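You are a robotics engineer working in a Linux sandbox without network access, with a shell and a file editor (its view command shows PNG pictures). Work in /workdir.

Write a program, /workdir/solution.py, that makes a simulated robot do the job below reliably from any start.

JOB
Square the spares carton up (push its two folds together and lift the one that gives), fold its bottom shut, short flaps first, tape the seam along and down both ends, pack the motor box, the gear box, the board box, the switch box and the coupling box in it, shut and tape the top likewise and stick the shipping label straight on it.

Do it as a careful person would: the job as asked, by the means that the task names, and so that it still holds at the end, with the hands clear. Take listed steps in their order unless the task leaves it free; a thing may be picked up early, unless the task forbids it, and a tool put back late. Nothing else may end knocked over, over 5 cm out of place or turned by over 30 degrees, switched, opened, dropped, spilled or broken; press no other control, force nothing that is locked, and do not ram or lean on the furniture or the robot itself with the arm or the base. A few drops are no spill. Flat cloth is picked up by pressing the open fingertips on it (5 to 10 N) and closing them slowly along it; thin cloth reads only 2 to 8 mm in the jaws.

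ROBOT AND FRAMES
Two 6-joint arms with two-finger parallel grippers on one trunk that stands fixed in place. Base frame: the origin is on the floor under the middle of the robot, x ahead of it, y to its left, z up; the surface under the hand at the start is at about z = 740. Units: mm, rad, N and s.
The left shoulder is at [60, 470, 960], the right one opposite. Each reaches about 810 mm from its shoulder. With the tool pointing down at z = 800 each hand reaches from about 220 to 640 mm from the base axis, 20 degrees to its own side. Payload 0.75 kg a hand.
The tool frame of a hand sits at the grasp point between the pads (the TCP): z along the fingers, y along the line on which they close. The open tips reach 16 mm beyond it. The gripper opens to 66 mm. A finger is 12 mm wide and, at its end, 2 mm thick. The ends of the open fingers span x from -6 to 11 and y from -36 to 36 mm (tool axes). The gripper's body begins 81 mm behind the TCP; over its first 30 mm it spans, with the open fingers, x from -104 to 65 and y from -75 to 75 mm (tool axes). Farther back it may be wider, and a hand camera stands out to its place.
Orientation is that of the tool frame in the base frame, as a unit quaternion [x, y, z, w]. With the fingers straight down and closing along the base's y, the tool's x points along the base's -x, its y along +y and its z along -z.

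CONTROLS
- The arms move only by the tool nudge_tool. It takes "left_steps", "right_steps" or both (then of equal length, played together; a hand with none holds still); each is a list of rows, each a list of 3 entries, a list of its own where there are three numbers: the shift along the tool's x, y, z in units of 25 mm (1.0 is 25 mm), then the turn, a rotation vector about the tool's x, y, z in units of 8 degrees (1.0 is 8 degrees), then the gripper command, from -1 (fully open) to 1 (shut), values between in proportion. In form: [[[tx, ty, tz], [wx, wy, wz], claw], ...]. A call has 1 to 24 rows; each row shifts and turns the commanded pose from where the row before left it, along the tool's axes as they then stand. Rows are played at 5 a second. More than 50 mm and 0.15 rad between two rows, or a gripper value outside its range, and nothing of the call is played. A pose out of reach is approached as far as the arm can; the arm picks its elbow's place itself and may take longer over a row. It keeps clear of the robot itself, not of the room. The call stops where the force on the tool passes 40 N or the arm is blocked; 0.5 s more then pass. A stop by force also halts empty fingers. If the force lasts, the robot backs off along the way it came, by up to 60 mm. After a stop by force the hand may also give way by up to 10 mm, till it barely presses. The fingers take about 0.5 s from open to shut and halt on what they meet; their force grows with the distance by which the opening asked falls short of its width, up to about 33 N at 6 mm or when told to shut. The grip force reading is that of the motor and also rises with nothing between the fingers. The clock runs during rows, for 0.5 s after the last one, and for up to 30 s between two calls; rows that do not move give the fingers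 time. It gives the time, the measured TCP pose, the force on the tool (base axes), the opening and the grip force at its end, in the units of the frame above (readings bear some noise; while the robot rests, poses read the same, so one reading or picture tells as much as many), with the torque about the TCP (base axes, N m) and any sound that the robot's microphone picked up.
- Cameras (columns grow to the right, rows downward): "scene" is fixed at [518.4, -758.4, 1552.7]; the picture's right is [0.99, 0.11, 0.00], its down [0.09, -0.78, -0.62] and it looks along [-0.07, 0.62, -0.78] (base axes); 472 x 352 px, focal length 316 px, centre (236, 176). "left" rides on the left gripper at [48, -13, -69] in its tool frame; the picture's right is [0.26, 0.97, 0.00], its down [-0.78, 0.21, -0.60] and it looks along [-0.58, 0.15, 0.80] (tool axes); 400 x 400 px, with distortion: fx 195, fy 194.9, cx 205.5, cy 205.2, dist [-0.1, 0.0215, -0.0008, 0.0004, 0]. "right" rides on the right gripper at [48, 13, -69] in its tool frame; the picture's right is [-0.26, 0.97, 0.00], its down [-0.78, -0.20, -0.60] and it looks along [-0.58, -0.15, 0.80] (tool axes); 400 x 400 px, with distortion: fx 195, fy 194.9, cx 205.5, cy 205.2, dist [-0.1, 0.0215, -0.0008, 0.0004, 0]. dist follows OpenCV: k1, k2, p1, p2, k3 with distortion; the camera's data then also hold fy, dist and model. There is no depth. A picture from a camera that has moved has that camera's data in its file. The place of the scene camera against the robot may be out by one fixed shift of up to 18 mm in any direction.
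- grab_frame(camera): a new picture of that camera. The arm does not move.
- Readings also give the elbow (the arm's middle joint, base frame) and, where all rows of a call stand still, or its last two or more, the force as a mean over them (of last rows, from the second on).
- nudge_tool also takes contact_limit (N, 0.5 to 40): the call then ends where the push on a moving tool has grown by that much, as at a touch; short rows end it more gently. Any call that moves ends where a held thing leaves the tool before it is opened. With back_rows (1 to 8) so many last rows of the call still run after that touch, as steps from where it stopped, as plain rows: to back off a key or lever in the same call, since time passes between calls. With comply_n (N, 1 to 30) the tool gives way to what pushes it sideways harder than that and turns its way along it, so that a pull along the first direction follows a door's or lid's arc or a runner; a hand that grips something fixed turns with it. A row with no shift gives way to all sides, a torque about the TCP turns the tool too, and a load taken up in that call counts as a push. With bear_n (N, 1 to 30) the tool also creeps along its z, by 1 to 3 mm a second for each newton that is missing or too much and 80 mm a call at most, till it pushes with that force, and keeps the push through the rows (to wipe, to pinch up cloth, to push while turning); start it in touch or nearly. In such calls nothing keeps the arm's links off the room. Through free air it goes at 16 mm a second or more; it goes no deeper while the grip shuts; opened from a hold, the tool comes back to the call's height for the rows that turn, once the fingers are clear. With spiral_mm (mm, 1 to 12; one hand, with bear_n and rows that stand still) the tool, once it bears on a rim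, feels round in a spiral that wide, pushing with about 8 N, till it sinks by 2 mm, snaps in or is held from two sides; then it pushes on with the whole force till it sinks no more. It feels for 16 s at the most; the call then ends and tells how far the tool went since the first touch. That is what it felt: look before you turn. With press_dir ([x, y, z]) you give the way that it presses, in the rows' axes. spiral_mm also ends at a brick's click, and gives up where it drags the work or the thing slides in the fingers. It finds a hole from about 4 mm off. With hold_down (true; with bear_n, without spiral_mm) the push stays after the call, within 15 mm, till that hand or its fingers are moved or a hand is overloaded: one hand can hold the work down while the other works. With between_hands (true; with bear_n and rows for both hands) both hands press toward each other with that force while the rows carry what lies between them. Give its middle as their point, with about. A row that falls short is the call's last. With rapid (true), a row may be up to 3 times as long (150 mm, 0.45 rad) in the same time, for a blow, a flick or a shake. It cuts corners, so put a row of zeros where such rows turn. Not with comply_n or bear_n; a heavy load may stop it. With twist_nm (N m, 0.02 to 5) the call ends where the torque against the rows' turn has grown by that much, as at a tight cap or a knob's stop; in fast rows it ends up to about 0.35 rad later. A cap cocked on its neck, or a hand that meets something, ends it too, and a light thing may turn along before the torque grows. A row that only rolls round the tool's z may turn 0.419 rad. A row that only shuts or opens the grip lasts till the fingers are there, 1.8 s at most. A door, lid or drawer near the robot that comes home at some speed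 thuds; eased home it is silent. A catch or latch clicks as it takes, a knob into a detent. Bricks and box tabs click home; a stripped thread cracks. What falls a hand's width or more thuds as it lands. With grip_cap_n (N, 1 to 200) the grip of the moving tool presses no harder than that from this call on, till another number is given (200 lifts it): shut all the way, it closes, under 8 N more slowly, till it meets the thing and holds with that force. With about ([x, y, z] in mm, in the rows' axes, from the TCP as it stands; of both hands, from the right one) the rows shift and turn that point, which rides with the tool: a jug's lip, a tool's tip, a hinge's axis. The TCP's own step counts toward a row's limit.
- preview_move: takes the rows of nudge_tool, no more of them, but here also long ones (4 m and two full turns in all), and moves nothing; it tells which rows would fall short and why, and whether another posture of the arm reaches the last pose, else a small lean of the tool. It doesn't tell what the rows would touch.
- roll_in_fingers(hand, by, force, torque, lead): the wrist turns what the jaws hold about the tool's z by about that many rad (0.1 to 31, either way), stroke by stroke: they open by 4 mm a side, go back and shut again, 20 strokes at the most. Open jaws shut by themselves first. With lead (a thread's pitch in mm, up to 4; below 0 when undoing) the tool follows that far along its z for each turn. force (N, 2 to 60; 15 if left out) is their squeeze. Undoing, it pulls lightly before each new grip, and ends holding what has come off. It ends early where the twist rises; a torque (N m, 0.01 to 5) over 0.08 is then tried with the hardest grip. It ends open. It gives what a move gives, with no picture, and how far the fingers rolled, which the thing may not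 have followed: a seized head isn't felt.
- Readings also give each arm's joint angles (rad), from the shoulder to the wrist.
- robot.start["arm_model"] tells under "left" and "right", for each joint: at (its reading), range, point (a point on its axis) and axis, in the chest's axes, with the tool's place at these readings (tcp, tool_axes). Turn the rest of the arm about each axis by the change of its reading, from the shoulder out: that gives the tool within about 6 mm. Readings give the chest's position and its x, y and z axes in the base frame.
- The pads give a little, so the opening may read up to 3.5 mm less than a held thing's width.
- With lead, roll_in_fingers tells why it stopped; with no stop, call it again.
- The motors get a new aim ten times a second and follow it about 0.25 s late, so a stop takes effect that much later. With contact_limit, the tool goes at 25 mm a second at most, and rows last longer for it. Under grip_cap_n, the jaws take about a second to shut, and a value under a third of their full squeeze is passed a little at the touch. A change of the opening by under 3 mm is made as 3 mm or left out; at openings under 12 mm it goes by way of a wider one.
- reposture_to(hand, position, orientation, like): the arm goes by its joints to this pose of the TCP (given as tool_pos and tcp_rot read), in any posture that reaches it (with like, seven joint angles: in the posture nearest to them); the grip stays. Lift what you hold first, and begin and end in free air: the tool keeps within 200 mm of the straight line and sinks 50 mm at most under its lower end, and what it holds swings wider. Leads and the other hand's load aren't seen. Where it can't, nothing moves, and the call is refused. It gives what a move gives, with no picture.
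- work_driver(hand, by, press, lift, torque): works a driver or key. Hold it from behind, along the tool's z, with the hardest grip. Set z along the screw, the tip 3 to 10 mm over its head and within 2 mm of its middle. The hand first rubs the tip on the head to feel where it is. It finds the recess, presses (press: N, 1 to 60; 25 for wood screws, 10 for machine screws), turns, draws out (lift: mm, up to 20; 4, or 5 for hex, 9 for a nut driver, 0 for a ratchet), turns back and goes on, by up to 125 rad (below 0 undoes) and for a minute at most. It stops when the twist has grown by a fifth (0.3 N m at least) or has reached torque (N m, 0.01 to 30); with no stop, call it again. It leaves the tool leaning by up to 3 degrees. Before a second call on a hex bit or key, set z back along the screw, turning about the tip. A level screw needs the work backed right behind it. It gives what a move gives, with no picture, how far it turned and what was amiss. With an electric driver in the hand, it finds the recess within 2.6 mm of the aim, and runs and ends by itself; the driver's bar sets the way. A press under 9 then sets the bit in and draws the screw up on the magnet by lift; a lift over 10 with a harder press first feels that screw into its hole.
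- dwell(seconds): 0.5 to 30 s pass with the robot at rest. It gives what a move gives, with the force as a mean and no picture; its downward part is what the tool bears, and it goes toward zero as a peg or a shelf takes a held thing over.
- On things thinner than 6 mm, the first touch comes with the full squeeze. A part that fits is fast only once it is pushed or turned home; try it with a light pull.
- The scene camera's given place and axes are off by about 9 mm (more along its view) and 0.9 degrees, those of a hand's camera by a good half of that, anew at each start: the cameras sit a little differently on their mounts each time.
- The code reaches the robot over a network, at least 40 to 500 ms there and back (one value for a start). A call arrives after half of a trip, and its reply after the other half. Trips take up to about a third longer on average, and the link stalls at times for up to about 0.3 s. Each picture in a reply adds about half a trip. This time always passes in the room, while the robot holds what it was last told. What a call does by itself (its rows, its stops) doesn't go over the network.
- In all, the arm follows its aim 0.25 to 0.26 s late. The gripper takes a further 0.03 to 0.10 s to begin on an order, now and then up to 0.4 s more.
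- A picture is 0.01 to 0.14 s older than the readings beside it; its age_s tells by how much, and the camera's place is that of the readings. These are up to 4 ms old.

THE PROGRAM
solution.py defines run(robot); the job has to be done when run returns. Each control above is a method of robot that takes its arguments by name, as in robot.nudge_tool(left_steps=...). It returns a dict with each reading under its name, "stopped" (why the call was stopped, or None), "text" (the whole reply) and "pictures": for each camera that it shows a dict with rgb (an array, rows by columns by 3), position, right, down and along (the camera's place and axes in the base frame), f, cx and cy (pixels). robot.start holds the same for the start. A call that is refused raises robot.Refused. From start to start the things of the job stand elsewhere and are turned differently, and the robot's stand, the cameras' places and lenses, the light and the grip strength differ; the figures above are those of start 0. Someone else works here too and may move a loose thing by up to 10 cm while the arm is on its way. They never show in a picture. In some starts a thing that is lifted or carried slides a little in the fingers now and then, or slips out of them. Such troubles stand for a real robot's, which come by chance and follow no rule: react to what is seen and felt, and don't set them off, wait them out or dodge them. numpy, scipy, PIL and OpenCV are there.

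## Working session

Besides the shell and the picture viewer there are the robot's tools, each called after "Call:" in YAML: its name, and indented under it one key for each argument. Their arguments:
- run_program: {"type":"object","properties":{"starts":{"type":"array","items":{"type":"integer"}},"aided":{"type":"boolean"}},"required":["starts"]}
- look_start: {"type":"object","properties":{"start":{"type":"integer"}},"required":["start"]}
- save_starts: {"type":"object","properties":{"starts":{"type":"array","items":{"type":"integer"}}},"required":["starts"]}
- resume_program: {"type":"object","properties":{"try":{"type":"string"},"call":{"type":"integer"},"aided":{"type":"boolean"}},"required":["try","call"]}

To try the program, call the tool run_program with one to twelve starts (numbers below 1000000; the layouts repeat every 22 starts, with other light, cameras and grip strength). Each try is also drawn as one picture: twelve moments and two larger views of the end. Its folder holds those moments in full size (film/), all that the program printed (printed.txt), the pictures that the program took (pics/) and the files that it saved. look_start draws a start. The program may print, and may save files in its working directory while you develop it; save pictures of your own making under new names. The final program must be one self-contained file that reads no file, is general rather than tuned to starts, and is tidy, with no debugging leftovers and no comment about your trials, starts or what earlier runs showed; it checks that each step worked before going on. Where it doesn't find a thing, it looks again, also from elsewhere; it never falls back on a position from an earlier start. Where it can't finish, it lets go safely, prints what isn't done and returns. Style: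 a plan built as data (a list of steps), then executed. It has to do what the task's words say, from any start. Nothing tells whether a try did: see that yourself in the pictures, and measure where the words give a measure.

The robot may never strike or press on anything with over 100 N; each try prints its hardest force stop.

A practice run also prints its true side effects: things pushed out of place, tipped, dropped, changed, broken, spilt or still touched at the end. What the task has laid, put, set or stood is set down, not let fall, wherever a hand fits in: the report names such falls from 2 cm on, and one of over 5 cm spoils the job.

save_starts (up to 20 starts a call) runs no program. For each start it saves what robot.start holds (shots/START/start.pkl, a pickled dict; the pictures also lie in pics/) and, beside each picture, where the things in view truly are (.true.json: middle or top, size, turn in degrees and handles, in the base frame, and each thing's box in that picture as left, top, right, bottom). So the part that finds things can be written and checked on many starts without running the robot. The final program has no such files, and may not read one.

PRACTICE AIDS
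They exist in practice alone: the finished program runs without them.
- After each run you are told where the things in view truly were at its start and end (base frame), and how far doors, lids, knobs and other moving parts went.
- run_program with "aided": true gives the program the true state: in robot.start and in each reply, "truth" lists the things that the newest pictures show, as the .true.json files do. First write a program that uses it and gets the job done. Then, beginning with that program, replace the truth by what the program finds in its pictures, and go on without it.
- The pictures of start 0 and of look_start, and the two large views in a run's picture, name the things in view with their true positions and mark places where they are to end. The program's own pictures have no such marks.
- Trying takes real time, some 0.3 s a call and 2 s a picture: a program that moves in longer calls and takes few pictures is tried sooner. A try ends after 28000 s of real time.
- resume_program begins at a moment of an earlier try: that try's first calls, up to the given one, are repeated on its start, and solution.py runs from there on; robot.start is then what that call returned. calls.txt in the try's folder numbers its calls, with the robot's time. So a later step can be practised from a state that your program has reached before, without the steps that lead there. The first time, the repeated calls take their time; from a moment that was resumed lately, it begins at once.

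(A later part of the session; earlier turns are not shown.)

```bash
cd /workdir; cat src/b_things.py src/c_vision.py
```

```text
# ------------------------------------------------------------------ things

BOXES = {'motor box': ('blue', (92, 48, 46)), 'gear box': ('yellow', (62, 50, 32)),
         'board box': ('green', (75, 50, 22)), 'switch box': ('red', (56, 40, 26)),
         'coupling box': ('white', (56, 38, 30))}
LENGTH, WIDTH, BOARD, FLAP = 240.0, 170.0, 4.0, 86.0
LONG_CREASE, SHORT_CREASE = 50.5, 46.5
SIDES = ('left', 'right', 'front', 'back')
FEEDER_SIZE, LABEL_SIZE, LABEL_AHEAD = (118, 120, 75), (114, 76), 25.0


@dataclass
class Carton:
    """The carton as a tube with a flap at either end of each wall.

    Its axes run toward the left (short) wall, toward the front (long) wall and along the tube,
    toward the upper flaps. The flaps' angles are in the order of SIDES; 90 is shut.
    """
    centre: np.ndarray
    axes: np.ndarray
    opening: float = 90.0
    upper: tuple = (0, 0, 0, 0)
    lower: tuple = (0, 0, 0, 0)

    @classmethod
    def lying(cls, x, y, yaw, opening):
        """Lying on the long wall whose middle is at (x, y); yaw points to its left."""
        left = heading(yaw)
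        rise = UP * sin(opening) - left * cos(opening)
        centre = vec(x, y, TABLE + BOARD) + rise * WIDTH / 2
        return cls(centre, np.column_stack([left, -UP, cross(UP, left)]), opening)

    @classmethod
    def standing(cls, x, y, yaw, opening=90.0, upper=(0, 0, 0, 0), shut_below=False):
        height = LONG_CREASE + (1 if shut_below else FLAP + 1)
        return cls(vec(x, y, TABLE + height), yawed(yaw), opening, tuple(upper),
                   (90 * shut_below,) * 4)

    @property
    def yaw(self):
        return bearing(self.axes[:, 0])

    @property
    def shut_below(self):
        return any(self.lower)

    def wall(self, side):
        """Middle of a wall's inner face, its outward normal, direction, length and half height."""
        left, front, _ = self.axes.T
        across = front * sin(self.opening) + left * cos(self.opening)
        if side in ('left', 'right'):
            sign = 1 if side == 'left' else -1
            outward = sign * (left * sin(self.opening) - front * cos(self.opening))
            return self.centre + sign * left * LENGTH / 2, outward, across, WIDTH, SHORT_CREASE
        sign = 1 if side == 'front' else -1
        return self.centre + sign * across * WIDTH / 2, sign * front, left, LENGTH, LONG_CREASE

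    def blocks(self):
        """The four walls, then the upper and the lower flaps."""
        walls, flaps, axis = [], {1: [], -1: []}, self.axes[:, 2]
        for side, upper, lower in zip(SIDES, self.upper, self.lower):
            middle, outward, along, length, half = self.wall(side)
            walls.append([middle + outward * BOARD / 2, along * length / 2, axis * half,
                          outward * BOARD / 2])
            for end, angle in ((1, upper), (-1, lower)):
                radial = end * axis * cos(angle) - outward * sin(angle)
                face = outward * cos(angle) + end * axis * sin(angle)
                crease = middle + outward * BOARD / 2 + end * axis * (half - sin(angle))
                flaps[end].append([crease + radial * FLAP / 2, along * (length / 2 - 3),
                                   radial * FLAP / 2, face * BOARD / 2])
        return np.array(walls + flaps[1] + flaps[-1])

    def opened(self, opening):
        """The same tube with another opening and its back wall where it is."""
        other = replace(self, opening=opening)
        return replace(other, centre=self.centre + self.wall('back')[0] - other.wall('back')[0])

    def folded(self, **angles):
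        return replace(self, upper=tuple(angles.get(s, a) for s, a in zip(SIDES, self.upper)))

    def at(self, left, front, above):
        """A point given along the carton's axes, from the middle of its shut upper face."""
        return self.centre + self.axes @ vec(left, front, above + LONG_CREASE + 1)

    def flap(self, side, angle, along, radius):
        """A point inside an upper flap, with the flap's radial, normal and crease directions."""
        middle, outward, crease, _, half = self.wall(side)
        axis = self.axes[:, 2]
        radial = axis * cos(angle) - outward * sin(angle)
        point = middle + outward * BOARD / 2 + axis * half + crease * along + radial * radius
        return point, radial, outward * cos(angle) + axis * sin(angle), crease

    def pinch(self, side, angle, along, lean, gap=SHUT, radius=70):
        """Waypoint that holds a flap by its faces; the hand leans along the crease."""
        point, radial, _, crease = self.flap(side, angle, along, radius)
        return point, axes_zx(-radial * cos(lean) - crease * sin(lean), crease), gap

    def press(self, side, angle, along, radius, axes, gap=SHUT, across=0.0):
        """Waypoint with a fingertip that holds a flap at a fold angle against its spring."""
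        point, radial, normal, _ = self.flap(side, angle, along, radius)
        spring = self.wall(side)[3] * (0.65 + 0.006 * angle) / radius * (angle >= 0)
        return pushing(touching(point + normal * BOARD / 2, normal, axes, gap, across),
                       -spring * (normal + 0.4 * cos(angle) * radial))

    def stroke(self, side, angle, along, lean, tilt, gap, radius=56, finger=1):
        """Waypoint with the hand as in a pinch at angle tilt and one fingertip on the flap.

        finger is 1 for the one that such a pinch has outside the flap, -1 for the other.
        """
        axes = self.pinch(side, tilt, along, lean)[1]
        outer = np.sign(axes[:, 1] @ self.flap(side, tilt, along, radius)[2])
        return self.press(side, angle, along, radius, axes, gap, finger * outer * gap / 2)


def box_block(size, x, y, yaw, floor=TABLE):
    return block(vec(x, y, floor + size[2] / 2), yawed(yaw), size)


def label_block(x, y, yaw):
    """The label on its feeder; yaw points from the free end to the feeder's back."""
    return box_block(LABEL_SIZE + (0.4,), x, y, yaw, TABLE + FEEDER_SIZE[2])


def feeder_block(x, y, yaw):
    return box_block(FEEDER_SIZE, *(vec(x, y, 0) + heading(yaw) * LABEL_AHEAD)[:2], yaw)


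# The tape gun's frame: x from the handle to the roller, z along the roll's axle.
GUN_HEIGHT = 29.0
ROLL, ROLLER = vec(38, 7.5, 0), vec(141.5, -50.5, 0)
HANDLE = block(vec(-89, -17, 0), np.eye(3), (128, 22, 32))
ROUNDED_HANDLE = np.array([HANDLE[0] + vec(64, 4 + 7 * cos(a), 9 + 7 * sin(a)) * signs
                           for a in (0, 45, 90) for signs in itertools.product((-1, 1), repeat=3)])
HUB = np.array([ROLL + heading(a) * 37 + UP * 26 for a in range(0, 360, 15)])
GUN_BALLS = np.array(
    [(*ROLLER[:2], z, 12) for z in (-14, 0, 14)]
    + [(*(ROLL + heading(a) * 40)[:2], z, 15) for a in range(0, 360, 30) for z in (-12, 12)]
    + [(x, -17, 0, 16) for x in np.linspace(-140, -30, 7)]
    + [(x, y, z, 10) for x, y in ((128, -22), (110, -35), (110, -10)) for z in (-18, 18)], float)


def gun_lying(x, y, yaw):
    return vec(x, y, TABLE + GUN_HEIGHT), yawed(yaw)


def gun_red_parts(pose):
    return [pose[0] + part @ pose[1].T for part in (ROUNDED_HANDLE, HUB)]


def gun_blocks(pose):
    parts = (HANDLE, block(ROLL, np.eye(3), (110, 110, 58)),
             block(vec(122, -32, 0), np.eye(3), (64, 62, 58)))
    return [np.vstack([pose[0] + pose[1] @ part[0], part[1:] @ pose[1].T]) for part in parts]


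# ------------------------------------------------------------------ vision

class View:
    """A picture freed of lens distortion, with its camera's pose and its colour measures."""

    def __init__(self, reply, camera, shrink=1):
        picture, self.camera = reply['pictures'][camera], camera
        self.joints = {hand: joints(reply, hand) for hand in HANDS}
        self.gaps = {hand: reply[f'{hand}_finger_gap'] for hand in HANDS}
        rgb = picture['rgb'].astype(np.float32)
        self.focal, self.middle = picture['f'], vec(picture['cx'], picture['cy']) - 0.5
        self.hidden = np.zeros(rgb.shape[:2], np.uint8)
        if picture.get('dist') is not None:
            lens = np.array([[self.focal, 0, self.middle[0]], [0, picture['fy'], self.middle[1]],
                             [0, 0, 1]])
            half = 240 // shrink
            self.focal, self.middle = self.focal / shrink, vec(half, half)
            ideal = np.array([[self.focal, 0, half], [0, self.focal, half], [0, 0, 1.0]])
            maps = cv2.initUndistortRectifyMap(lens, vec(*picture['dist']), None, ideal,
                                               (2 * half, 2 * half), cv2.CV_32FC1)
            rgb = cv2.remap(cv2.blur(rgb, (2 * shrink - 1,) * 2), *maps, cv2.INTER_LINEAR)
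            self.hidden = cv2.remap(self.hidden, *maps, cv2.INTER_LINEAR, borderValue=255)
        axes = np.column_stack([picture['right'], picture['down'], picture['along']])
        self.pose = vec(*picture['position']), Rotation.from_matrix(axes).as_matrix()
        self.rgb, self.border, self.colours = rgb, self.hidden.copy(), {}
        red, green, blue = np.moveaxis(cv2.GaussianBlur(rgb, (0, 0), 0.6) + 6, 2, 0)
        self.red, self.blue, self.light = np.log(red / green), np.log(blue / green), green

    def project(self, points):
        local = (points - self.pose[0]) @ self.pose[1]
        pixels = self.middle + self.focal * local[..., :2] / np.maximum(local[..., 2:], 1)
        return np.clip(pixels, -5000, 5000)

    def sample(self, image, pixels, outside=0.0):
        return map_coordinates(image, [pixels[..., 1], pixels[..., 0]], float, 1, cval=outside)

    def stencil(self, pieces):
        """The window that convex pieces, given by their corners, show in, and their mask in it."""
        pixels = self.project(np.vstack(pieces))
        size = self.hidden.shape[::-1]
        low = np.clip(pixels.min(0), 0, np.subtract(size, 1)).astype(int)
        high = np.clip(pixels.max(0) + 2, low + 1, size).astype(int)
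        mask = np.zeros((high - low)[::-1], np.uint8)
        pixels, first = np.rint((pixels - low) * 16).astype(np.int32), 0
        for piece in pieces:
            cv2.fillConvexPoly(mask, cv2.convexHull(pixels[first:first + len(piece)]), 1, shift=4)
            first += len(piece)
        return np.s_[low[1]:high[1], low[0]:high[0]], mask

    def draw(self, pieces):
        picture = np.zeros_like(self.hidden)
        window, mask = self.stencil(pieces)
        picture[window] = mask
        return picture

    def hide_balls(self, balls, margin):
        depths = (balls[:, :3] - self.pose[0]) @ self.pose[1][:, 2]
        for pixel, depth, radius in zip(self.project(balls[:, :3]), depths, balls[:, 3] + margin):
            if depth > radius:
                size = radius * np.hypot(self.focal, norm(pixel - self.middle)) / depth
                cv2.circle(self.hidden, (int(pixel[0]), int(pixel[1])), int(size + 1), 255, -1)

    def hide_pieces(self, pieces, margin):
        self.hidden |= 255 * cv2.dilate(self.draw(pieces), np.ones((2 * margin + 1,) * 2))

    def colour(self, name):
        """How much each pixel has the named colour, from 0 to 1."""
        if name not in self.colours:
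            self.colours[name] = self.measure(name)
        return self.colours[name]

    def measure(self, name):
        red, blue = self.red, self.blue
        if name == 'brown':
            return ramp(red - blue, 0.14, 0.3) * ramp(red, -0.02, 0.08) * ramp(blue, -0.04, -0.14)
        if name == 'card':
            return self.colour('brown') * ramp(red - blue, 1.0, 0.85)
        if name == 'tape':
            return ramp(red - blue, 0.75, 0.9) * ramp(red, 0.2, 0.3) * ramp(blue, -0.3, -0.4)
        if name == 'yellow':
            return ramp(blue, -0.15, -0.3) * ramp(red, -0.12, -0.04) * ramp(red + blue / 3, 0.07, 0)
        if name == 'red':
            return ramp(red, 0.16, 0.32) * ramp(red + 2 * blue, -0.05, 0.1)
        teal = (red < -0.18) & (np.abs(blue - 0.02) < 0.14) & (self.hidden == 0)
        tint, level = (np.median(blue[teal]), np.median(self.light[teal])) if teal.any() else (0, 150)
        if name == 'table':
            return ramp(red, -0.08, -0.17) * ramp(np.abs(blue - tint), 0.15, 0.08)
        if name == 'clutter':
            return 1 - self.colour('table')
        if name == 'blue':
            return ramp(blue - tint, 0.08, 0.17) * ramp(blue - red, 0.2, 0.35)
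        if name == 'green':
            return ramp(blue - tint, -0.07, -0.15) * ramp(red, -0.1, -0.2)
        if name == 'dark':
            return ramp(self.light / level, 0.75, 0.55) * ramp(np.hypot(red, blue), 0.35, 0.25)
        plain = ramp(np.hypot(red, blue), 0.22, 0.12)
        if name == 'pale':
            return plain * ramp(self.light / level, 0.4, 0.55)
        return plain * ramp(self.light / level, 0.85, 1.1)


@dataclass
class Sight:
    """A view with the evidence, pixel by pixel, for a thing and for its surroundings."""
    view: View
    inside: np.ndarray
    outside: np.ndarray

    @classmethod
    def of(cls, view, colour):
        inside = view.colour(colour)
        return cls(view, inside, 1 - inside)

    def __post_init__(self):
        self.evidence = ((self.inside - self.outside) * (self.view.hidden == 0)).astype(np.float32)

    def cover(self, pieces):
        """Pixels of the thing that the pieces cover, less those of its surroundings."""
        window, mask = self.view.stencil(pieces)
        return float((self.evidence[window] * mask).sum())

    def outline(self, pieces):
        """Points on the silhouette, as weights of the pieces' corners, and their normals."""
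        view, first, weights, normals = self.view, 0, [], []
        pixels = view.project(np.vstack(pieces))
        for piece in pieces:
            flat = pixels[first:first + len(piece)].astype(np.float32)
            hull = cv2.convexHull(flat, returnPoints=False)[:, 0] + first
            first += len(piece)
            for i, j in zip(hull, np.roll(hull, -1)):
                edge = pixels[j] - pixels[i]
                count = int(min(norm(edge) / 3 + 0.5, 150))
                if count:
                    rows = np.zeros((count, len(pixels)))
                    rows[:, j] = (np.arange(count) + 0.5) / count
                    rows[:, i] = 1 - rows[:, j]
                    weights.append(rows)
                    normals.append(np.tile(unit([edge[1], -edge[0]]), (count, 1)))
        if not weights:
            return np.zeros((0, len(pixels))), np.zeros((0, 2))
        weights, normals = np.vstack(weights), np.vstack(normals)
        points = weights @ pixels
        free = view.sample(view.draw(pieces), points + 2 * normals, 1) < 0.1
        for step in (-3, 3):
            free &= view.sample(view.hidden, points + step * normals, 1) == 0
        return weights[free], normals[free]

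    def trace(self, pieces, reach):
        """Outline points with the picture's edge within reach pixels, and the count of all."""
        view = self.view
        weights, normals = self.outline(pieces)
        points = weights @ view.project(np.vstack(pieces))
        steps = np.arange(-reach - 3, reach + 3.1, 0.5)
        lines = points[:, None] + steps[:, None] * normals[:, None]
        seen = view.sample(view.hidden, lines, 1) == 0
        inside, outside = (uniform_filter1d(view.sample(image, lines) * seen, 5)
                           for image in (self.inside, self.outside))
        merit = np.minimum(inside[:, 2:-10], outside[:, 10:-2])
        merit = np.minimum(merit, 0.8) + 0.2 * (inside[:, 4:-8] + outside[:, 8:-4])
        best = (merit - 0.3 * np.abs(steps[6:-6]) / reach).argmax(1)
        found = merit[np.arange(len(best)), best] > 0.7
        points = (points + steps[6 + best][:, None] * normals)[found]
        weights, normals, total = weights[found], normals[found], len(found)
        lines = points[:, None] + np.arange(-3, 3.1, 0.5)[:, None] * normals[:, None]
        colours = np.stack([view.sample(view.rgb[..., c], lines) for c in range(3)], -1)
        colours -= 0.85 * colours.mean(-1, keepdims=True)
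        inner, outer = colours[:, :2].mean(1), colours[:, -2:].mean(1)
        contrast = (inner - outer) / (((inner - outer) ** 2).sum(1, keepdims=True) + 1)
        share = np.einsum('nsc,nc->ns', colours[:, 2:-2] - outer[:, None], contrast)
        offsets = np.clip(share, 0, 1).sum(1) * 0.5 - 2.25
        return weights, normals, (points * normals).sum(1) + offsets, total


@dataclass
class Match:
    """Fitted values, with their information matrix and the outline points that agree."""
    values: np.ndarray
    information: np.ndarray
    agreeing: int
    total: int

    def good(self, share, count):
        return self.agreeing >= max(count, share * self.total)


def search(shape, guess, spread, sights, rounds=12, crowd=48):
    """Values near guess at which shape(values) covers most of the thing and least else."""
    random = np.random.default_rng(0)
    mean, scatter = np.zeros(len(guess)), np.eye(len(guess))
    for _ in range(rounds):
        tries = random.multivariate_normal(mean, scatter, crowd)
        shapes = [shape(guess + z * spread) for z in tries]
        merit = [sum(sight.cover(pieces) for sight in sights) - 2 * z @ z
                 for pieces, z in zip(shapes, tries)]
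        best = tries[np.argsort(merit)[-crowd // 6:]]
        scatter = 0.3 * scatter + 0.7 * (best - mean).T @ (best - mean) / len(best)
        mean = best.mean(0)
    return guess + mean * spread


def fit(shape, guess, spread, sights, reaches=(8, 4, 3, 2)):
    """Move the silhouette of shape(values) onto the edges in the pictures."""
    guess, spread = vec(*guess), vec(*spread)
    z = np.zeros(len(guess))
    for reach in reaches:
        traces = [sight.trace(shape(guess + z * spread), reach) for sight in sights]

        def errors(at):
            points = np.vstack(shape(guess + at * spread))
            return np.concatenate([(weights @ sight.view.project(points) * normals).sum(1) - aims
                                   for sight, (weights, normals, aims, _) in zip(sights, traces)])

        for scale in (reach, reach / 2, reach / 4, reach / 5):
            error = errors(z)
            slope = np.column_stack([(errors(z + dz) - error) * 1e3
                                     for dz in np.eye(len(z)) / 1e3])
            trusted = slope.T / (1 + (error / scale) ** 2)
            z = z - np.linalg.solve(trusted @ slope + np.eye(len(z)), trusted @ error + z)
    return Match(guess + z * spread, trusted @ slope / np.outer(spread, spread),
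                 int((np.abs(errors(z)) < 1.2).sum()), sum(trace[3] for trace in traces))


def locate(shape, guess, spread, sights):
    rough = search(shape, vec(*guess), vec(*spread), sights)
    return fit(shape, rough, spread, sights)


def locate_in_any(shape, guess, spread, sights, share, count):
    """Values that fit all the sights or, where these disagree, one of them; else None."""
    for some in [sights] + [[sight] for sight in sights]:
        match = locate(shape, guess, spread, some)
        if match.good(share + 0.1 * (some is not sights), count):
            return match.values
    return None
```

```bash
cd /workdir; ls runs | tail -14; cat src/l_taping.py
```

```text
108_start39
108_start46
109_start25
109_start26
109_start28
109_start30
109_start31
109_start32
109_start33
109_start34
109_start38
109_start40
109_start41
109_start44


# ------------------------------------------------------------ steps: taping

GUN_MASS, GUN_HANDLE_WIDTH, GUN_GAP = 0.33, 22.0, 54.0
GUN_TAKEN, GUN_CARRIED = vec(-48, 0, -3, 35, 0), vec(-51, 0, -3.5, 51.5, 0)
HOVER = 14.0


@dataclass
class Stretch:
    """A part of the tape's way: the stations in the air before it, and those on the card.

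    A station is the roller's middle along the seam and above it, and the gun's slope.
    The roller may be off the card's plane by leeway; the tape is heard to rip as it sticks.
    """
    approach: list
    stations: list
    normal: tuple = (0, 0, 1)
    force: float = 6.0
    leeway: float = 4.0
    rips: int = 2


FAR_END = Stretch([(-170, 62, 70), (-160, -10, 84)], [(-136, -46, 86), (-136, -4, 86)],
                  (-1, 0, 0), 6.0, 14)
SEAM = [Stretch([(-150, 30, 80)], [(-112, 12, 76), (-50, 12, 76)]),
        Stretch([], [(-56, 12, 76), (10, 12, 74)]),
        Stretch([], [(4, 12, 74), (70, 12, 72)]),
        Stretch([], [(64, 12, 72), (116, 12, 70)])]
NEAR_END = Stretch([(150, 22, 44), (154, -6, 24)], [(136, -16, 20), (136, -46, 20)],
                   (1, 0, 0), 4.5, 10)
CUT = [(152, 10, 36), (110, 70, 52), (50, 80, 58)]
STRETCHES = [FAR_END, *SEAM, NEAR_END]
TAPING = [station for part in STRETCHES for station in part.approach + part.stations] + CUT


def tool_on_gun(grip):
    """The tool's pose in the gun's frame; grip is its place on the handle, its lean and its skew."""
    lean, skew = grip[3:]
    axes = yawed(skew) @ axes_zy(vec(sin(lean), 0, -cos(lean)), vec(0, -1, 0))
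    return grip[:3] + vec(0, HANDLE[0, 1], 0), axes


def gun_way(carton, grip, stations, shift=(0, 0, 0)):
    """Waypoints that lead the gun's roller through the stations, shifted along the carton's axes."""
    (left, front, _), way = carton.axes.T, []
    for along, above, slope in stations:
        axes = np.column_stack([-left * cos(slope) - UP * sin(slope),
                                UP * cos(slope) - left * sin(slope), front])
        pose = carton.at(*vec(along, 0, above) + shift) - axes @ ROLLER, axes
        way.append(compose(pose, tool_on_gun(grip)) + (SHUT,))
    return way


def hold_gun(arm, grip):
    origin, axes = invert(tool_on_gun(grip))
    balls = np.column_stack([origin + GUN_BALLS[:, :3] @ axes.T, GUN_BALLS[:, 3]])
    arm.hold(balls, GUN_MASS, origin + axes @ ROLL, origin + axes @ ROLLER)


def edge_hold(carton):
    """The left hand's waypoints to hold the carton down beside the gun's way."""
    toward = heading(carton.yaw + 150, 32)
    axes = axes_zx(toward, cross(toward, UP))
    point = touching(carton.at(84, -68, 0), UP, axes, SHUT)
    return [shifted(point, UP * 35), pushing(point, -UP * 7)]


def on_lying_gun(place, grip, gap, rise):
    """Waypoints from above the lying gun down to a grip on it."""
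    point = compose(gun_lying(*place), tool_on_gun(grip)) + (gap,)
    return [shifted(point, UP * rise), point]


def see_lying_gun(bench):
    """Find the gun anew with the right hand's camera; gives by how much it is off."""
    before = bench.gun
    views = [bench.look('right')]
    match = locate(lambda v: gun_red_parts(gun_lying(*v)), before, (6, 6, 3),
                   [Sight.of(views[0], 'red')])
    place = match.values if match.good(0.6, 40) else None
    for height in (260, 380):
        if place is None:
            views += [bench.peek(vec(*before[:2], TABLE), height, 'right'), bench.look('scene')]
            place = find_gun(views, cells_near(bench.things['gun'], 200))
    if place is None:
        raise Failed('the tape gun is not to be seen')
    place[2] = before[2] + (place[2] - before[2] + 180) % 360 - 180
    bench.put_gun(place)
    return norm((place - before) * (1, 1, 2)) + 100 * (len(views) > 1)


def see_held_gun(bench):
    """Find how the gun sits in the fingers."""
    if abs(bench.gap('right') + 1 - GUN_HANDLE_WIDTH) > 5:
        raise Slipped('the tape gun is gone from the fingers')
    view, tool = bench.look('right'), bench.pose('right')
    view.hidden = view.border
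    for spread in vec(4, 2, 3, 4, 2), vec(15, 3, 6, 10, 3):
        match = locate(lambda grip: gun_red_parts(compose(tool, invert(tool_on_gun(grip)))),
                       bench.gun_grip, spread, [Sight.of(view, 'red')])
        if match.good(0.45, 90):
            bench.gun_grip = match.values
            break
    hold_gun(bench.arms['right'], bench.gun_grip)


def take_gun(bench):
    """Grip the handle from the side; the gun then droops till its handle rests against the hand."""
    for _ in range(3):
        bench.enter('right', on_lying_gun(bench.gun, GUN_TAKEN, GUN_GAP, 90), UPRIGHT)
        if see_lying_gun(bench) < 25:
            break
    if norm((bench.gun - bench.gun_home) * (1, 1, 2)) > 30:
        bench.gun_home = bench.gun
    bench.move('right', on_lying_gun(bench.gun, GUN_TAKEN, GUN_GAP, 40), 10)
    bench.settle('right')
    bench.grip('right', SHUT)
    if abs(bench.gap('right') + 1 - GUN_HANDLE_WIDTH) > 4.5:
        raise Failed('the fingers did not close on the gun\'s handle')
    bench.gun_grip, bench.gun_aside, bench.things['gun'] = GUN_CARRIED, 0.0, []
    bench.move('right', [pushing(on_lying_gun(bench.gun, GUN_TAKEN, SHUT, 40)[0], UP * 3)], 5)
    hold_gun(bench.arms['right'], GUN_CARRIED)
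    bench.move('right', on_lying_gun(bench.gun, GUN_CARRIED, SHUT, 110)[:1], 10, 0.06)
    see_held_gun(bench)
    if norm(bench.gun_grip[:3] - GUN_CARRIED[:3]) > 12:
        lay_gun_down(bench)
        raise Failed('the gun sat badly in the fingers')


def roll_tape(bench, stretch):
    """Press the roller on and roll it along; where no tape is heard, try beside that line.

    A roller that seems too deep is on the card all the same if the gun pries the fingers apart.
    """
    carton, normal, before = bench.carton, vec(*stretch.normal), bench.heard.count('rip')

    def lead(stations, aside, height, stride, force=0.0):
        shift = vec(0, bench.gun_aside + aside, 0) + normal * height
        for steeper in (0, 3, 6, 9):
            way = gun_way(carton, bench.gun_grip, [(a, b, c + steeper) for a, b, c in stations], shift)
            if not way or bench.path_through('right', way, UPRIGHT)[1] > 0:
                break
        bench.move('right', [pushing(point, carton.axes @ normal * -force) for point in way],
                   stride, 0.06)

    height, first, last = 0.0, stretch.stations[:1], stretch.stations[-1:]
    lead(stretch.approach, 0, 0, 14)
    for aside in (0, -9, 9, -18, 18):
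        see_held_gun(bench)
        lead(first, aside, height + HOVER, 14)
        bench.settle('right')
        unloaded = bench.gap('right')
        for _ in range(4):
            lead(first, aside, height, 4, stretch.force)
            error = bench.lag('right') @ carton.axes @ normal
            pried = bench.gap('right') > unloaded + 0.35
            if abs(error) < stretch.leeway or (error < 0 and pried):
                break
            height += error
            if abs(height) > 28:
                raise Failed('the roller does not meet the carton where it should')
        lead(stretch.stations[1:], aside, height, 4, stretch.force)
        caught = bench.lag('right')[2] > 15
        lead(last, aside, height + HOVER, 6)
        if not caught and bench.heard.count('rip') - before >= stretch.rips:
            bench.gun_aside += aside
            return
    raise Failed('the tape does not stick')


def tape_far_end(bench):
    bench.enter('right', gun_way(bench.carton, bench.gun_grip, TAPING), UPRIGHT)
    roll_tape(bench, FAR_END)


def tape_seam(bench):
    """Once the tape holds the flaps, the left hand moves out of the gun's way."""
    roll_tape(bench, SEAM[0])
    bench.shift('left', UP * 25, 8)
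    way = edge_hold(bench.carton)
    bench.move('left', way[:1], 20, 0.1)
    bench.move('left', way[1:], 8)
    for stretch in SEAM[1:]:
        roll_tape(bench, stretch)


def tape_near_end(bench):
    roll_tape(bench, NEAR_END)
    cut_tape(bench)


def cut_tape(bench):
    bench.move('right', gun_way(bench.carton, bench.gun_grip, CUT), 12, 0.06)
    bench.shift('left', UP * 40, 10)


def lay_gun_down(bench):
    """The gun lands on its nose and settles flat as the hand comes down."""
    arm = bench.arms['right']
    see_held_gun(bench)
    landing = vec(*bench.gun_grip[:3], GUN_TAKEN[3], bench.gun_grip[4])
    above, down = on_lying_gun(bench.gun_home, landing, SHUT, 70)
    bench.enter('right', on_lying_gun(bench.gun_home, bench.gun_grip, SHUT, 100)[:1] + [above, down],
                UPRIGHT)
    bench.move('right', [above], 10, 0.06)
    bench.settle('right')
    bench.move('right', [pushing(down, -UP * 4)], 5)
    arm.hold(NOTHING)
    bench.move('right', [down], 4)
    bench.grip('right', GUN_GAP)
    bench.put_gun(bench.gun_home)
    bench.move('right', on_lying_gun(bench.gun, GUN_TAKEN, GUN_GAP, 90)[:1], 15)
    see_lying_gun(bench)


def return_gun(bench):
    bench.rest('left')
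    if not bench.things['gun']:
        lay_gun_down(bench)


def tape_shown(view, carton, stretch):
    """At each station: 1 if the seam is more orange than the card beside it, else -1; 0 if hidden."""
    normal, shown = vec(*stretch.normal), []
    if (view.pose[0] - carton.at(*vec(LENGTH / 2, 0, 0) * normal)) @ carton.axes @ normal < 40:
        return np.zeros(3)
    for along, above, _ in np.linspace(*stretch.stations, 3):
        point = vec(along, 0, above) - 12 * normal
        point = np.clip(point, (-124, 0, -40), (124, 0, -10)) if normal[0] else point * (0.95, 0, 0)
        pixels = view.project(np.array([carton.at(*point + (0, aside, 0))
                                        for aside in (-8, 8, -52, 52)]))
        orange = view.sample(view.red - view.blue, pixels)
        in_sight = not view.sample(view.hidden, pixels, 1).any()
        shown.append(in_sight * np.sign(orange[:2].mean() - orange[2:].mean() - 0.12))
    return vec(*shown)


def bare_stretches(bench):
    """Look at the carton from beyond either end; gives the stretches where tape is missing."""
    carton, views, votes = bench.carton, [bench.look('scene')], np.zeros((len(STRETCHES), 3))

    def nudge(values):
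        return replace(carton, centre=carton.centre + values[:3], axes=yawed(carton.yaw + values[3]))

    for hand, sign in zip(HANDS, (1, -1)):
        end = carton.at(sign * LENGTH / 2, 0, 0)
        toward = unit(sign * carton.axes[:, 0] + unit((SHOULDER[hand] - end) * (1, 1, 0)))
        views.append(bench.peek(end, 130, hand, toward, 200))
        bench.rest(hand)
    for view in views:
        match = locate(lambda v: corners(nudge(v).blocks()), np.zeros(4), (7, 7, 5, 2),
                       [bench.sight_of(view, 'carton', 'brown')])
        votes += [tape_shown(bench.calibration.place(view), nudge(match.values), stretch)
                  for stretch in STRETCHES]
    return [stretch for stretch, vote in zip(STRETCHES, votes) if vote.min() < 0]


def mend_tape(bench):
    """Where a part of the tape is missing, a second strip is run over the first."""
    see_standing(bench)
    bare = bare_stretches(bench)
    if bare:
        take_gun(bench)
        way = edge_hold(bench.carton)
        bench.enter('left', way)
        bench.move('left', way[1:], 8)
        bench.enter('right', gun_way(bench.carton, bench.gun_grip, TAPING), UPRIGHT)
        for stretch in STRETCHES:
            roll_tape(bench, replace(stretch, rips=int(stretch in bare)))
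        cut_tape(bench)
        return_gun(bench)
        raise Failed('a second strip of tape was needed')
```

```bash
cd /workdir; cat src/j_erect.py; cat dev/x13.py
```

```text
# ------------------------------------------------ steps: squaring the carton

def lying_place(carton):
    return vec(*carton.wall('front')[0][:2], carton.yaw)


def see_lying(bench, free_hands=HANDS, doubt=(8, 8, 3, 8), opening=None):
    """Find the lying carton anew; gives by how much it is off where it was thought to be."""
    before = lying_place(bench.carton)
    bench.see_carton(lambda v: Carton.lying(*v[:3], max(v[3], FLAT_OPENING)),
                     (*before, opening or bench.carton.opening), doubt, free_hands)
    return norm((lying_place(bench.carton) - before) * (1, 1, 4))


def squaring_ways(carton, gauge=26.0, roll=20.0):
    """Each hand's waypoints to close in on the two folds, squeeze them and raise the right one.

    A flat carton gives only if it is pushed right at its creases. The fingertips meet them by
    sliding on the table: the left hand is rolled onto a corner of its tip, and the right one
    stands on its rear finger, so that the opening gauge sets the height of the front one.
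    """
    left, yaw, first = carton.axes[:, 0], carton.yaw, carton.opening
    origin = vec(*lying_place(carton)[:2], TABLE)
    lean, gap, below = (20, gauge, 0) if first < 9 else (-4, SHUT, 8)

    def stop(clear, above, force, dip=50):
        axes = axes_zy(heading(yaw + 180, dip), left) @ yawed(roll)
        point = origin + left * (LENGTH / 2 + BOARD + clear) + UP * above
        return point - axes @ vec(3, 0, TIP), axes, SHUT, -left * force - UP * min(force, 3)

    def lift(opening, clear, above, force):
        axes = axes_zy(heading(yaw, 90 - lean * (1 - opening / 200)), left)
        radius = WIDTH - 5 * ramp(opening, 14, 35) * (not below)
        point = origin - left * (LENGTH / 2 + radius * cos(opening) + clear)
        point = point + UP * (BOARD + radius * sin(opening) - below + above)
        return (point - axes @ vec(0, gap / 2 + 2, TIP), axes, gap,
                left * force - UP * 4 * ramp(opening, 70, 90))

    openings = [first, max(first, 8)] + [max(first, a) for a in (12, 25, 35, 50, 60, 70, 80, 94)]
    forces = np.interp(openings, (14, 25, 35, 50, 70), (18, 14, 8, 3.5, 1.3))
    forces[:2] = np.minimum(forces[:2], 6)
    sunk = -4 * (not below)
    return {'left': [stop(14, 70, 0), stop(14, 12, 0), stop(11, -1, 0), stop(2, -1, 0.5)]
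            + [stop(0, -1, force / 2, 50 - a / 20) for a, force in zip(openings, forces)]
            + [stop(40, 2, 0, 45), stop(64, 100, 0, 45)],
            'right': [lift(first, 14, 70, 0), lift(first, 14, 12, 0), lift(first, 12, sunk, 0),
                      lift(first, 2, sunk, 0)]
            + [lift(a, 0, sunk * (a == first), force) for a, force in zip(openings, forces)]}


def tipping(lying, standing, clearance):
    """The tube on its way from lying to standing."""
    stages = []
    for centre, axes in [(lying.centre, lying.axes)] + blend((lying.centre, lying.axes),
                                                             (standing.centre, standing.axes), 6):
        tube = Carton(centre, axes)
        tube.centre = centre + UP * (TABLE + clearance - corners(tube.blocks())[..., 2].min())
        stages.append(tube)
    return stages[:-1] + [replace(standing, centre=standing.centre + UP * 12), standing]


def back_flap_grip(carton, gap=SHUT):
    return carton.pinch('back', carton.upper[3], 78, 52, gap, 73)


def standing_way(bench, lying):
    """The left hand's waypoints to pinch the squared tube's top flap and stand it on the site."""
    obstacles = bench.loose(['carton']) + [PLATFORM]
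    standing = Carton.standing(*bench.site)
    for clearance in (25, 55, 90):
        stages = tipping(lying, standing, clearance)
        room = min(room_between(tube.opened(opening).blocks(), obstacles)
                   for tube in stages[1:-1] for opening in (90, 60))
        if room > 15:
            break
    grip = back_flap_grip(lying, OPEN)
    return [drawn_back(grip, 70, OPEN), grip] + [back_flap_grip(tube) for tube in stages], room


def erecting_ease(bench, carton, floor):
    """The margin by which the lying carton can be squared and stood up; floor cuts it short."""
    blocks = carton.blocks()
    on_table = cell_value(bench.depth, corners(blocks[:4]).reshape(-1, 3)).min() + 10
    ease = min(on_table, room_between(blocks, bench.loose(['carton']) + [PLATFORM]))
    for hand, way in squaring_ways(carton).items():
        if ease > floor:
            ease = min(ease, bench.ease(hand, way, (), ('arm', 'carton', 'table')))
    if ease > floor:
        way, room = standing_way(bench, Carton.lying(*lying_place(carton), 90))
        ease = min(ease, room, bench.ease('left', way, (), ('arm', 'carton')))
    return ease


def push_track(start, side, offset, slant, length):
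    """The flat carton's places, and the fingertip's points, in a push on one of its four edges."""
    half = vec(LENGTH / 2 + WIDTH / 2 + BOARD, LONG_CREASE + FLAP, 0)
    contact = yawed(90 * side) @ vec(1, offset, 0) * half
    force = heading(90 * side + 180 + slant)
    rate = np.degrees(cross(contact, force)[2] / 150 ** 2)
    yaw = start[2]
    middle, track = vec(*start[:2], TABLE + 3) - heading(yaw) * WIDTH / 2, []
    for _ in range(length // 10 + 1):
        place = vec(*(middle + heading(yaw) * WIDTH / 2)[:2], yaw)
        track.append((place, middle + yawed(yaw) @ contact, heading(yaw + 90 * side)))
        middle, yaw = middle + yawed(yaw + rate * 5) @ force * 10, yaw + rate * 10
    return track


def pushing_way(track, roll):
    way = [(point + outward * 5 + UP * TIP, axes_zy(-UP, outward * roll), SHUT, -outward)
           for _, point, outward in track]
    before, after = shifted(way[0][:3], track[0][2] * 12), shifted(way[-1][:3], track[-1][2] * 10)
    return [shifted(before, UP * 70), before] + way + [after, shifted(after, UP * 70)]


def squaring_place(bench):
    """The nearest place where both hands can work on the flat carton."""
    places = np.array(list(itertools.product(range(340, 521, 20), range(-300, -99, 20),
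                                             range(80, 126, 9))), float)
    distances = np.linalg.norm((places - lying_place(bench.carton)) * (1, 1, 3), axis=1)
    for margin, place in itertools.product((12, 6, 3), places[np.argsort(distances)]):
        if erecting_ease(bench, Carton.lying(*place, FLAT_OPENING), margin) > margin:
            return place
    raise Failed('no place to square the carton')


def plan_push(bench, goal):
    """The hand, its waypoints and the carton's new place for the push that ends nearest to goal."""
    start, obstacles = lying_place(bench.carton), bench.loose(['carton'])
    least = min(room_between(bench.carton.blocks(), obstacles), 12) - 4
    tracks = [push_track(start, *push, 180) for push in itertools.product(
        range(4), np.linspace(-0.8, 0.8, 9), (0, -14, 14, -28, 28))]
    tracks = [track[:end] for track in tracks for end in range(2, len(track) + 1)]
    for track in sorted(tracks, key=lambda track: norm((track[-1][0] - goal) * (1, 1, 3)))[:400]:
        for hand, roll in itertools.product(HANDS[::-1], (1, -1)):
            way = pushing_way(track, roll)
            if (bench.ease(hand, way, ['table'], ('arm', 'carton'), UPRIGHT) > 4
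                    and all(room_between(Carton.lying(*place, FLAT_OPENING).blocks(), obstacles)
                            > least for place, _, _ in track[::-3])):
                return hand, way, track[-1][0]
    raise Failed('no way to push the flat carton')


def slide_carton(bench):
    """Push the flat carton to where both hands can work on it."""
    for _ in range(7):
        if erecting_ease(bench, bench.carton, 2) > 2:
            return
        hand, way, place = plan_push(bench, squaring_place(bench))
        bench.make_way(hand, way)
        bench.enter(hand, way, UPRIGHT)
        if see_lying(bench, ()) < 8:
            bench.move(hand, way[1:], 16)
            bench.put_carton(Carton.lying(*place, FLAT_OPENING))
            see_lying(bench, doubt=(14, 14, 6, 2))
    raise Failed('the flat carton does not slide to where it can be squared')


def square_carton(bench):
    """Push the two folds together and lift the right one till the walls stand square."""
    slide_carton(bench)
    gauge, bench.gauges = bench.gauges[0], np.roll(bench.gauges, -1)
    for hand, way in squaring_ways(bench.carton, gauge).items():
        bench.make_way(hand, way)
        bench.enter(hand, way)
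    if see_lying(bench, ()) > 25:
        raise Failed('the carton has been moved')
    ways = squaring_ways(bench.carton, gauge)
    left = bench.carton.axes[:, 0]

    def go(stages, stride):
        bench.together({hand: way[stages] for hand, way in ways.items()}, stride)

    go(np.s_[1:2], 15)
    go(np.s_[2:7], 4)
    if bench.lag('right') @ left > 28:
        raise Failed('the finger slid off the fold')
    go(np.s_[7:9], 7)
    if bench.lag('right') @ left < -9:
        go(np.s_[5:0:-1], 10)
        raise Failed('the fold did not give')
    go(np.s_[9:14], 8)
    bench.put_carton(Carton.lying(*lying_place(bench.carton), 95))
    bench.move('left', ways['left'][14:15], 10)
    bench.move('left', ways['left'][15:], 25)
    if see_lying(bench, (), (10, 10, 6, 2)) > 45 or abs(bench.carton.opening - 95) > 10:
        raise Failed('the carton is not square')


def pinch_flap(bench, hand, grip):
    bench.move(hand, [grip], 15)
    bench.grip(hand, SHUT)
    if not 1 < bench.gap(hand) < 6.5:
        raise Failed('the fingers did not get the flap')


def stand_carton(bench):
    """Take the squared tube by a flap and stand it on the site, its bottom flaps up."""
    way, left = standing_way(bench, bench.carton)[0], bench.carton.axes[:, 0]
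    bench.enter('left', way)
    pinch_flap(bench, 'left', way[1])
    bench.shift('right', UP * 20 - left * 35)
    bench.shift('right', UP * 40 - left * 50)
    bench.rest('right')
    bench.move('left', way[2:-1], 20, 0.08)
    bench.move('left', [pushing(way[-1], -UP * 2)], 6)
    if bench.gap('left') < 1:
        raise Slipped('the carton is gone from the fingers')
    bench.put_carton(Carton.standing(*bench.site).opened(58))
    let_go(bench, 'left', OPEN, 90)


def erect_carton(bench):
    """A tube that an earlier try has let go has sagged again, or has landed on its end."""
    before = bench.carton
    try:
        if before.axes[2, 2] < 0.5:
            see_lying(bench, doubt=(8, 8, 3, 14), opening=min(before.opening, 30))
    except Failed:
        bench.put_carton(Carton.standing(*bench.site).opened(50))
        try:
            see_standing(bench, doubt=(25, 25, 10))
        except Failed:
            bench.put_carton(before)
            raise
    if bench.carton.axes[2, 2] > 0.5:
        return
    square_carton(bench)
    stand_carton(bench)
_perform1=perform
def perform(bench,step):
    n=bench.heard.count('rip');ok=_perform1(bench,step)
    if step.action.__name__.startswith('tape'): log('   RIPS',bench.heard.count('rip')-n,'aside',bench.gun_aside,'grip',bench.gun_grip)
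    if not ok or step.action.__name__ not in('park_boxes','choose_site','pack_box'): snap(bench)
    if step.action.__name__ in('pack_box','park_boxes'): log('   boxes',_truth(bench.robot.last,' box'))
    return ok
_sl=see_laid_label
def see_laid_label(b):
    g=b.label;_sl(b);t=_TRUTH.get('shipping label');t and log(f'  #{_N[0]} label',g,'->',b.label,'truth',t['centre'],t['yaw']+90,t['foot_top_z'])
_lay=plan_label
def plan_label(b,P,m):
    p=_lay(b,P,m)
    if b is _B[0]: log('   plan_label',m,p and p[:2])
    return p
_ts=tape_shown;_VOTES=[]
def tape_shown(*a):
    v=_ts(*a);_VOTES.append(''.join('.+-'[int(x)] for x in v));return v
_bs=bare_stretches
def bare_stretches(b):
    _VOTES.clear();r=_bs(b);log(f'   TAPEPIC {_N[0]}',*[' '.join(_VOTES[i:i+6])+' |' for i in (0,6,12)]);return r
SNAP|={'fold_back_flap','drag_box'}
_pd=plan_drag
def plan_drag(b,n,h):
    r=_pd(b,n,h);log('   DRAG',n,r[0],b.things[n][0][0],r[2],r[3]);return r
```

```bash
cd /workdir; for s in 32 33 38 25 28; do echo == $s; grep -n "fold_front_flap" runs/109_start$s/log.txt | head; done; sed -n 1,60p dev/hook.py
```

```text
== 32
205:#278 t578 fold_front_flap:2273 | r lag(-1,3,-3) r0 g0.0 F(0,0,0) est(-2,-5,4) rd4
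206:#279 t583 fold_front_flap:2274 | l lag(-8,2,-3) r1 g0.0 F(0,0,-13) est(3,-3,-16) rd18 | r lag(10,-6,-1) r2 g0.0 F(0,0,-11) est(-5,0,-12) rd21
207:#280 t584 fold_front_flap:2283 | r lag(10,-6,-1) r2 g0.0 F(0,0,-5) est(-4,0,-5) rd14
208:#281 t587 fold_front_flap:2284 | l lag(-1,3,-2) r1 g59.7 F(0,0,-15) est(2,-3,-16) rd26
209:#282 t588 fold_front_flap:2285 | r lag(2,0,-5) r0 g0.0 F(0,0,0) est(-2,-2,3) rd6
210:#283 t590 fold_front_flap:2286 | r lag(2,2,-5) r0 g0.0 F(0,0,0) est(-3,-4,2) rd6
507:#578 t1180 fold_front_flap:2273 | r lag(-1,1,-1) r0 g0.0 F(0,0,0) est(-2,-3,2) rd4
508:#579 STOP ['fold_front_flap:2274'] stopped in row 21 (right hand): the force on the tool passed its limit at 47 N ( [-4.9  9.2  1. ] [-3.9 -2.4  3.6]
== 33
196:#273 t521 fold_front_flap:2273 | r lag(-1,0,0) r0 g0.0 F(0,0,0) est(1,0,0) rd4
197:#274 t526 fold_front_flap:2274 | l lag(-11,-3,0) r1 g0.0 F(0,0,-13) est(4,-4,-14) rd13 | r lag(5,-2,-1) r1 g0.0 F(0,0,-11) est(-2,0,-10) rd18
198:#275 t527 fold_front_flap:2283 | r lag(5,-2,-1) r1 g0.0 F(0,0,-5) est(-2,0,-3) rd9
199:#276 t530 fold_front_flap:2284 | l lag(1,1,-1) r1 g60.5 F(0,0,-15) est(2,-4,-15) rd24
200:#277 t531 fold_front_flap:2285 | r lag(-1,2,-1) r0 g0.0 F(0,0,0) est(-1,-2,1) rd5
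201:#278 t532 fold_front_flap:2286 | r lag(-1,2,-2) r0 g0.0 F(0,0,0) est(0,-1,1) rd5
496:#568 t1052 fold_front_flap:2273 | r lag(0,0,-1) r0 g0.0 F(0,0,0) est(-1,-1,2) rd5
497:#569 STOP ['fold_front_flap:2274'] stopped in row 21 (right hand): the force on the tool passed its limit at 40 N ( [ 1.7 -2.   0.9] [-1.6 -1.   0.2]
== 38
292:#393 t694 fold_front_flap:2273 | r lag(1,0,1) r0 g0.0 F(0,0,0) est(1,1,0) rd4
293:#394 t700 fold_front_flap:2274 | l lag(-13,-3,-8) r2 g0.0 F(0,0,-13) est(5,-4,-13) rd19 | r lag(9,4,23) r4 g0.0 F(0,0,-11) est(-1,0,-21) rd33
294:#395 t702 fold_front_flap:2277 | r lag(0,0,1) r0 g0.0 F(0,0,0) est(1,1,0) rd5
== 25
216:#298 t624 fold_front_flap:2273 | r lag(0,-1,-3) r0 g0.0 F(0,0,0) est(0,1,0) rd4
217:#299 t630 fold_front_flap:2274 | l lag(-3,0,0) r1 g0.0 F(0,0,-13) est(3,-3,-14) rd15 | r lag(8,-4,1) r1 g0.0 F(0,0,-11) est(-3,0,-13) rd21
218:#300 t631 fold_front_flap:2283 | r lag(9,-5,1) r1 g0.0 F(0,0,-5) est(-3,0,-6) rd15
219:#301 t634 fold_front_flap:2284 | l lag(5,3,-1) r1 g59.4 F(0,0,-15) est(1,-4,-14) rd28
220:#302 t636 fold_front_flap:2285 | r lag(-2,0,-2) r0 g0.0 F(0,0,0) est(1,0,0) rd6
221:#303 t637 fold_front_flap:2286 | r lag(-2,-1,-2) r0 g0.0 F(0,0,0) est(0,0,-1) rd6
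527:#602 t1233 fold_front_flap:2273 | r lag(-2,-5,-1) r0 g0.0 F(0,0,0) est(3,6,-3) rd4
528:#603 t1239 fold_front_flap:2274 | l lag(-28,-15,1) r3 g0.0 F(0,0,-13) est(8,-5,-15) rd19 | r lag(1,-4,1) r1 g0.0 F(0,0,-11) est(-2,0,-13) rd24
529:#604 t1240 fold_front_flap:2283 | r lag(1,-4,1) r1 g0.0 F(0,0,-5) est(-2,0,-7) rd12
530:#605 t1243 fold_front_flap:2284 | l lag(0,0,1) r1 g60.5 F(0,0,-15) est(4,-7,-16) rd29
== 28
200:#269 t502 fold_front_flap:2273 | r lag(-3,1,1) r1 g0.0 F(0,0,0) est(2,1,-1) rd3
201:#270 t508 fold_front_flap:2274 | l lag(-7,-1,-4) r2 g0.0 F(0,0,-13) est(4,-5,-13) rd16 | r lag(8,-7,2) r1 g0.0 F(0,0,-11) est(-1,3,-14) rd19
202:#271 t508 fold_front_flap:2283 | r lag(8,-7,2) r1 g0.0 F(0,0,-5) est(-1,3,-7) rd12
203:#272 t511 fold_front_flap:2284 | l lag(1,2,-5) r2 g59.9 F(0,0,-15) est(3,-5,-13) rd23
204:#273 t512 fold_front_flap:2285 | r lag(-2,-1,1) r0 g0.0 F(0,0,0) est(2,2,-1) rd6
205:#274 t513 fold_front_flap:2286 | r lag(-1,0,1) r0 g0.0 F(0,0,0) est(1,1,-1) rd4
503:#577 t1046 fold_front_flap:2273 | r lag(-2,1,-2) r0 g0.0 F(0,0,0) est(-3,-3,3) rd3
504:#578 t1051 fold_front_flap:2274 | l lag(-4,1,-5) r2 g0.0 F(0,0,-13) est(4,-6,-13) rd12 | r lag(2,2,4) r1 g0.0 F(0,0,-11) est(-2,-2,-13) rd28
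505:#579 t1052 fold_front_flap:2283 | r lag(2,2,4) r1 g0.0 F(0,0,-5) est(-3,-2,-7) rd20
506:#580 t1055 fold_front_flap:2284 | l lag(0,2,-4) r1 g60.2 F(0,0,-15) est(4,-7,-15) rd27
# ---- development hook: logs to log.txt
import sys as _sys,pickle as _pickle,traceback as _tb,time as _time,json as _json,builtins as _bi
_LOG=[];_N=[0];_B=[None];SNAP=set();START=-1;_TRUTH={};_RD={};_CMD={'left':[],'right':[]};_MOVES=[]
np.set_printoptions(precision=1,suppress=True,linewidth=200)
def log(*a): _LOG.append(' '.join(str(x) for x in a))
def print(*a): log('PRINT',*a);_bi.print(*[str(x)[:150] for x in a])
def _where():
    f=_sys._getframe(2);out=[]
    while f:
        n=f.f_code.co_name
        if n in('perform','run'): break
        if n not in('call','play','together','move','shift','_call','_look','<listcomp>','_see','inner','_tog'): out.append(f'{n}:{f.f_lineno}')
        f=f.f_back
    return out
def _short(n): return n.replace('spares carton','').replace(' bottom flap','B').replace(' top flap','T').replace(' wall','W').strip()
def _truth(reply,what='spares'):
    T=reply.get('truth') or []
    _TRUTH.update({t['name']:t for t in T});out=[]
    for t in sorted(T,key=lambda t:t['name']):
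        if what in t['name'] and 'inside' not in t['name']:
            if 'now' in t:
                if abs(t['now'])>1.5: out.append(f"{_short(t['name'])} {t['now']:.0f}")
            else: out.append(f"{_short(t['name'])} {[round(c) for c in t.get('centre',t.get('top',[]))]} y{t.get('yaw')} t{t.get('tilt')}")
    return '; '.join(out)
class _Proxy:
    def __init__(s,r): s.r=r;s.start=r.start;s.Refused=r.Refused
    def __getattr__(s,n):
        def inner(**k):
            x=getattr(s.r,n)(**k);_N[0]+=1;s.last=x
            _RD[_N[0]]={**{a:b for a,b in x.items() if a not in('pictures','arm_model')},'pictures':{c:{**p,'rgb':cv2.imencode('.png',p['rgb'])[1]} for c,p in (x.get('pictures') or {}).items()}}
            for l in x['text'].split('\n'):
                if 'heard' in l: log('   >>',l[:150],'t',x['time'])
            return x
        return inner
def _i(v): return '('+','.join(f'{x:.0f}'.replace('-0','0') for x in v)+')'
def _est(s,h):
    a=s.arms[h];p,ax=a.pose;J=np.column_stack([joint_torques(h,a.aim,[(p+ax@a.contact,e,6)]) for e in np.eye(3)]);W=1/vec(.3,.8,1.5,.2,.2,.1)
    return a.force+np.linalg.lstsq(J*W[:,None],STIFFNESS*(a.aim-a.bias-s.posture(h))*W,rcond=None)[0]
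_order0=Arm.order
def _order(s,q,o): c=_order0(s,q,o);_CMD[s.hand].append(c.copy());return c
Arm.order=_order
_call0=Rig.call
def _call(s,control,hands,**k):
    w=_where();rec={h:dict(n=_N[0]+1,hand=h,control=control,where=w[:3],cmds=_CMD[h][:],before=joints(s.reading,h),offset=s.calibration.offset[h],**copy.deepcopy({a:b for a,b in s.arms[h].__dict__.items() if a not in('held','hand')})) for h in hands}
    for h in hands: _CMD[h].clear()
    try: _call0(s,control,hands,**k)
    except Failed as e:
        log(f'#{_N[0]} STOP {w[:3]} {str(e)[:80]}',*[vec(*s.reading[h+'_contact_force']) for h in hands]);raise
    for h in hands: _MOVES.append(dict(rec[h],after=joints(s.reading,h),felt=s.reading[h+'_contact_force']))
    if not w[0].startswith(('travel','reposture')):
        log(f"#{_N[0]} t{s.reading['time']:.0f} {' '.join(w[:2] if w[0][:4] in('grip','sett','pinc') else w[:1])}",*[f"| {h[0]} lag{_i(s.lag(h))} r{np.degrees(norm(spin_of(s.pose(h)[1].T@s.arms[h].pose[1]))):.0f} g{s.gap(h):.1f} F{_i(s.arms[h].force)} est{_i(_est(s,h))} rd{norm(s.reading[h+'_contact_force']):.0f}" for h in hands])
        if any(x.split(':')[0] in SNAP for x in w): snap(s)
Rig.call=_call
SPLIT={};CAM={}
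_tog0=Rig.together
def _tog(s,paths,*a,**k):
    n=next((SPLIT[x.split(':')[0]] for x in _where() if x.split(':')[0] in SPLIT),0);L=len(next(iter(paths.values())))
    if not n: return _tog0(s,paths,*a,**k)
    for i in range(0,L,n):
        _tog0(s,{h:list(w)[i:i+n] for h,w in paths.items()},*a,**k);snap(s)
```

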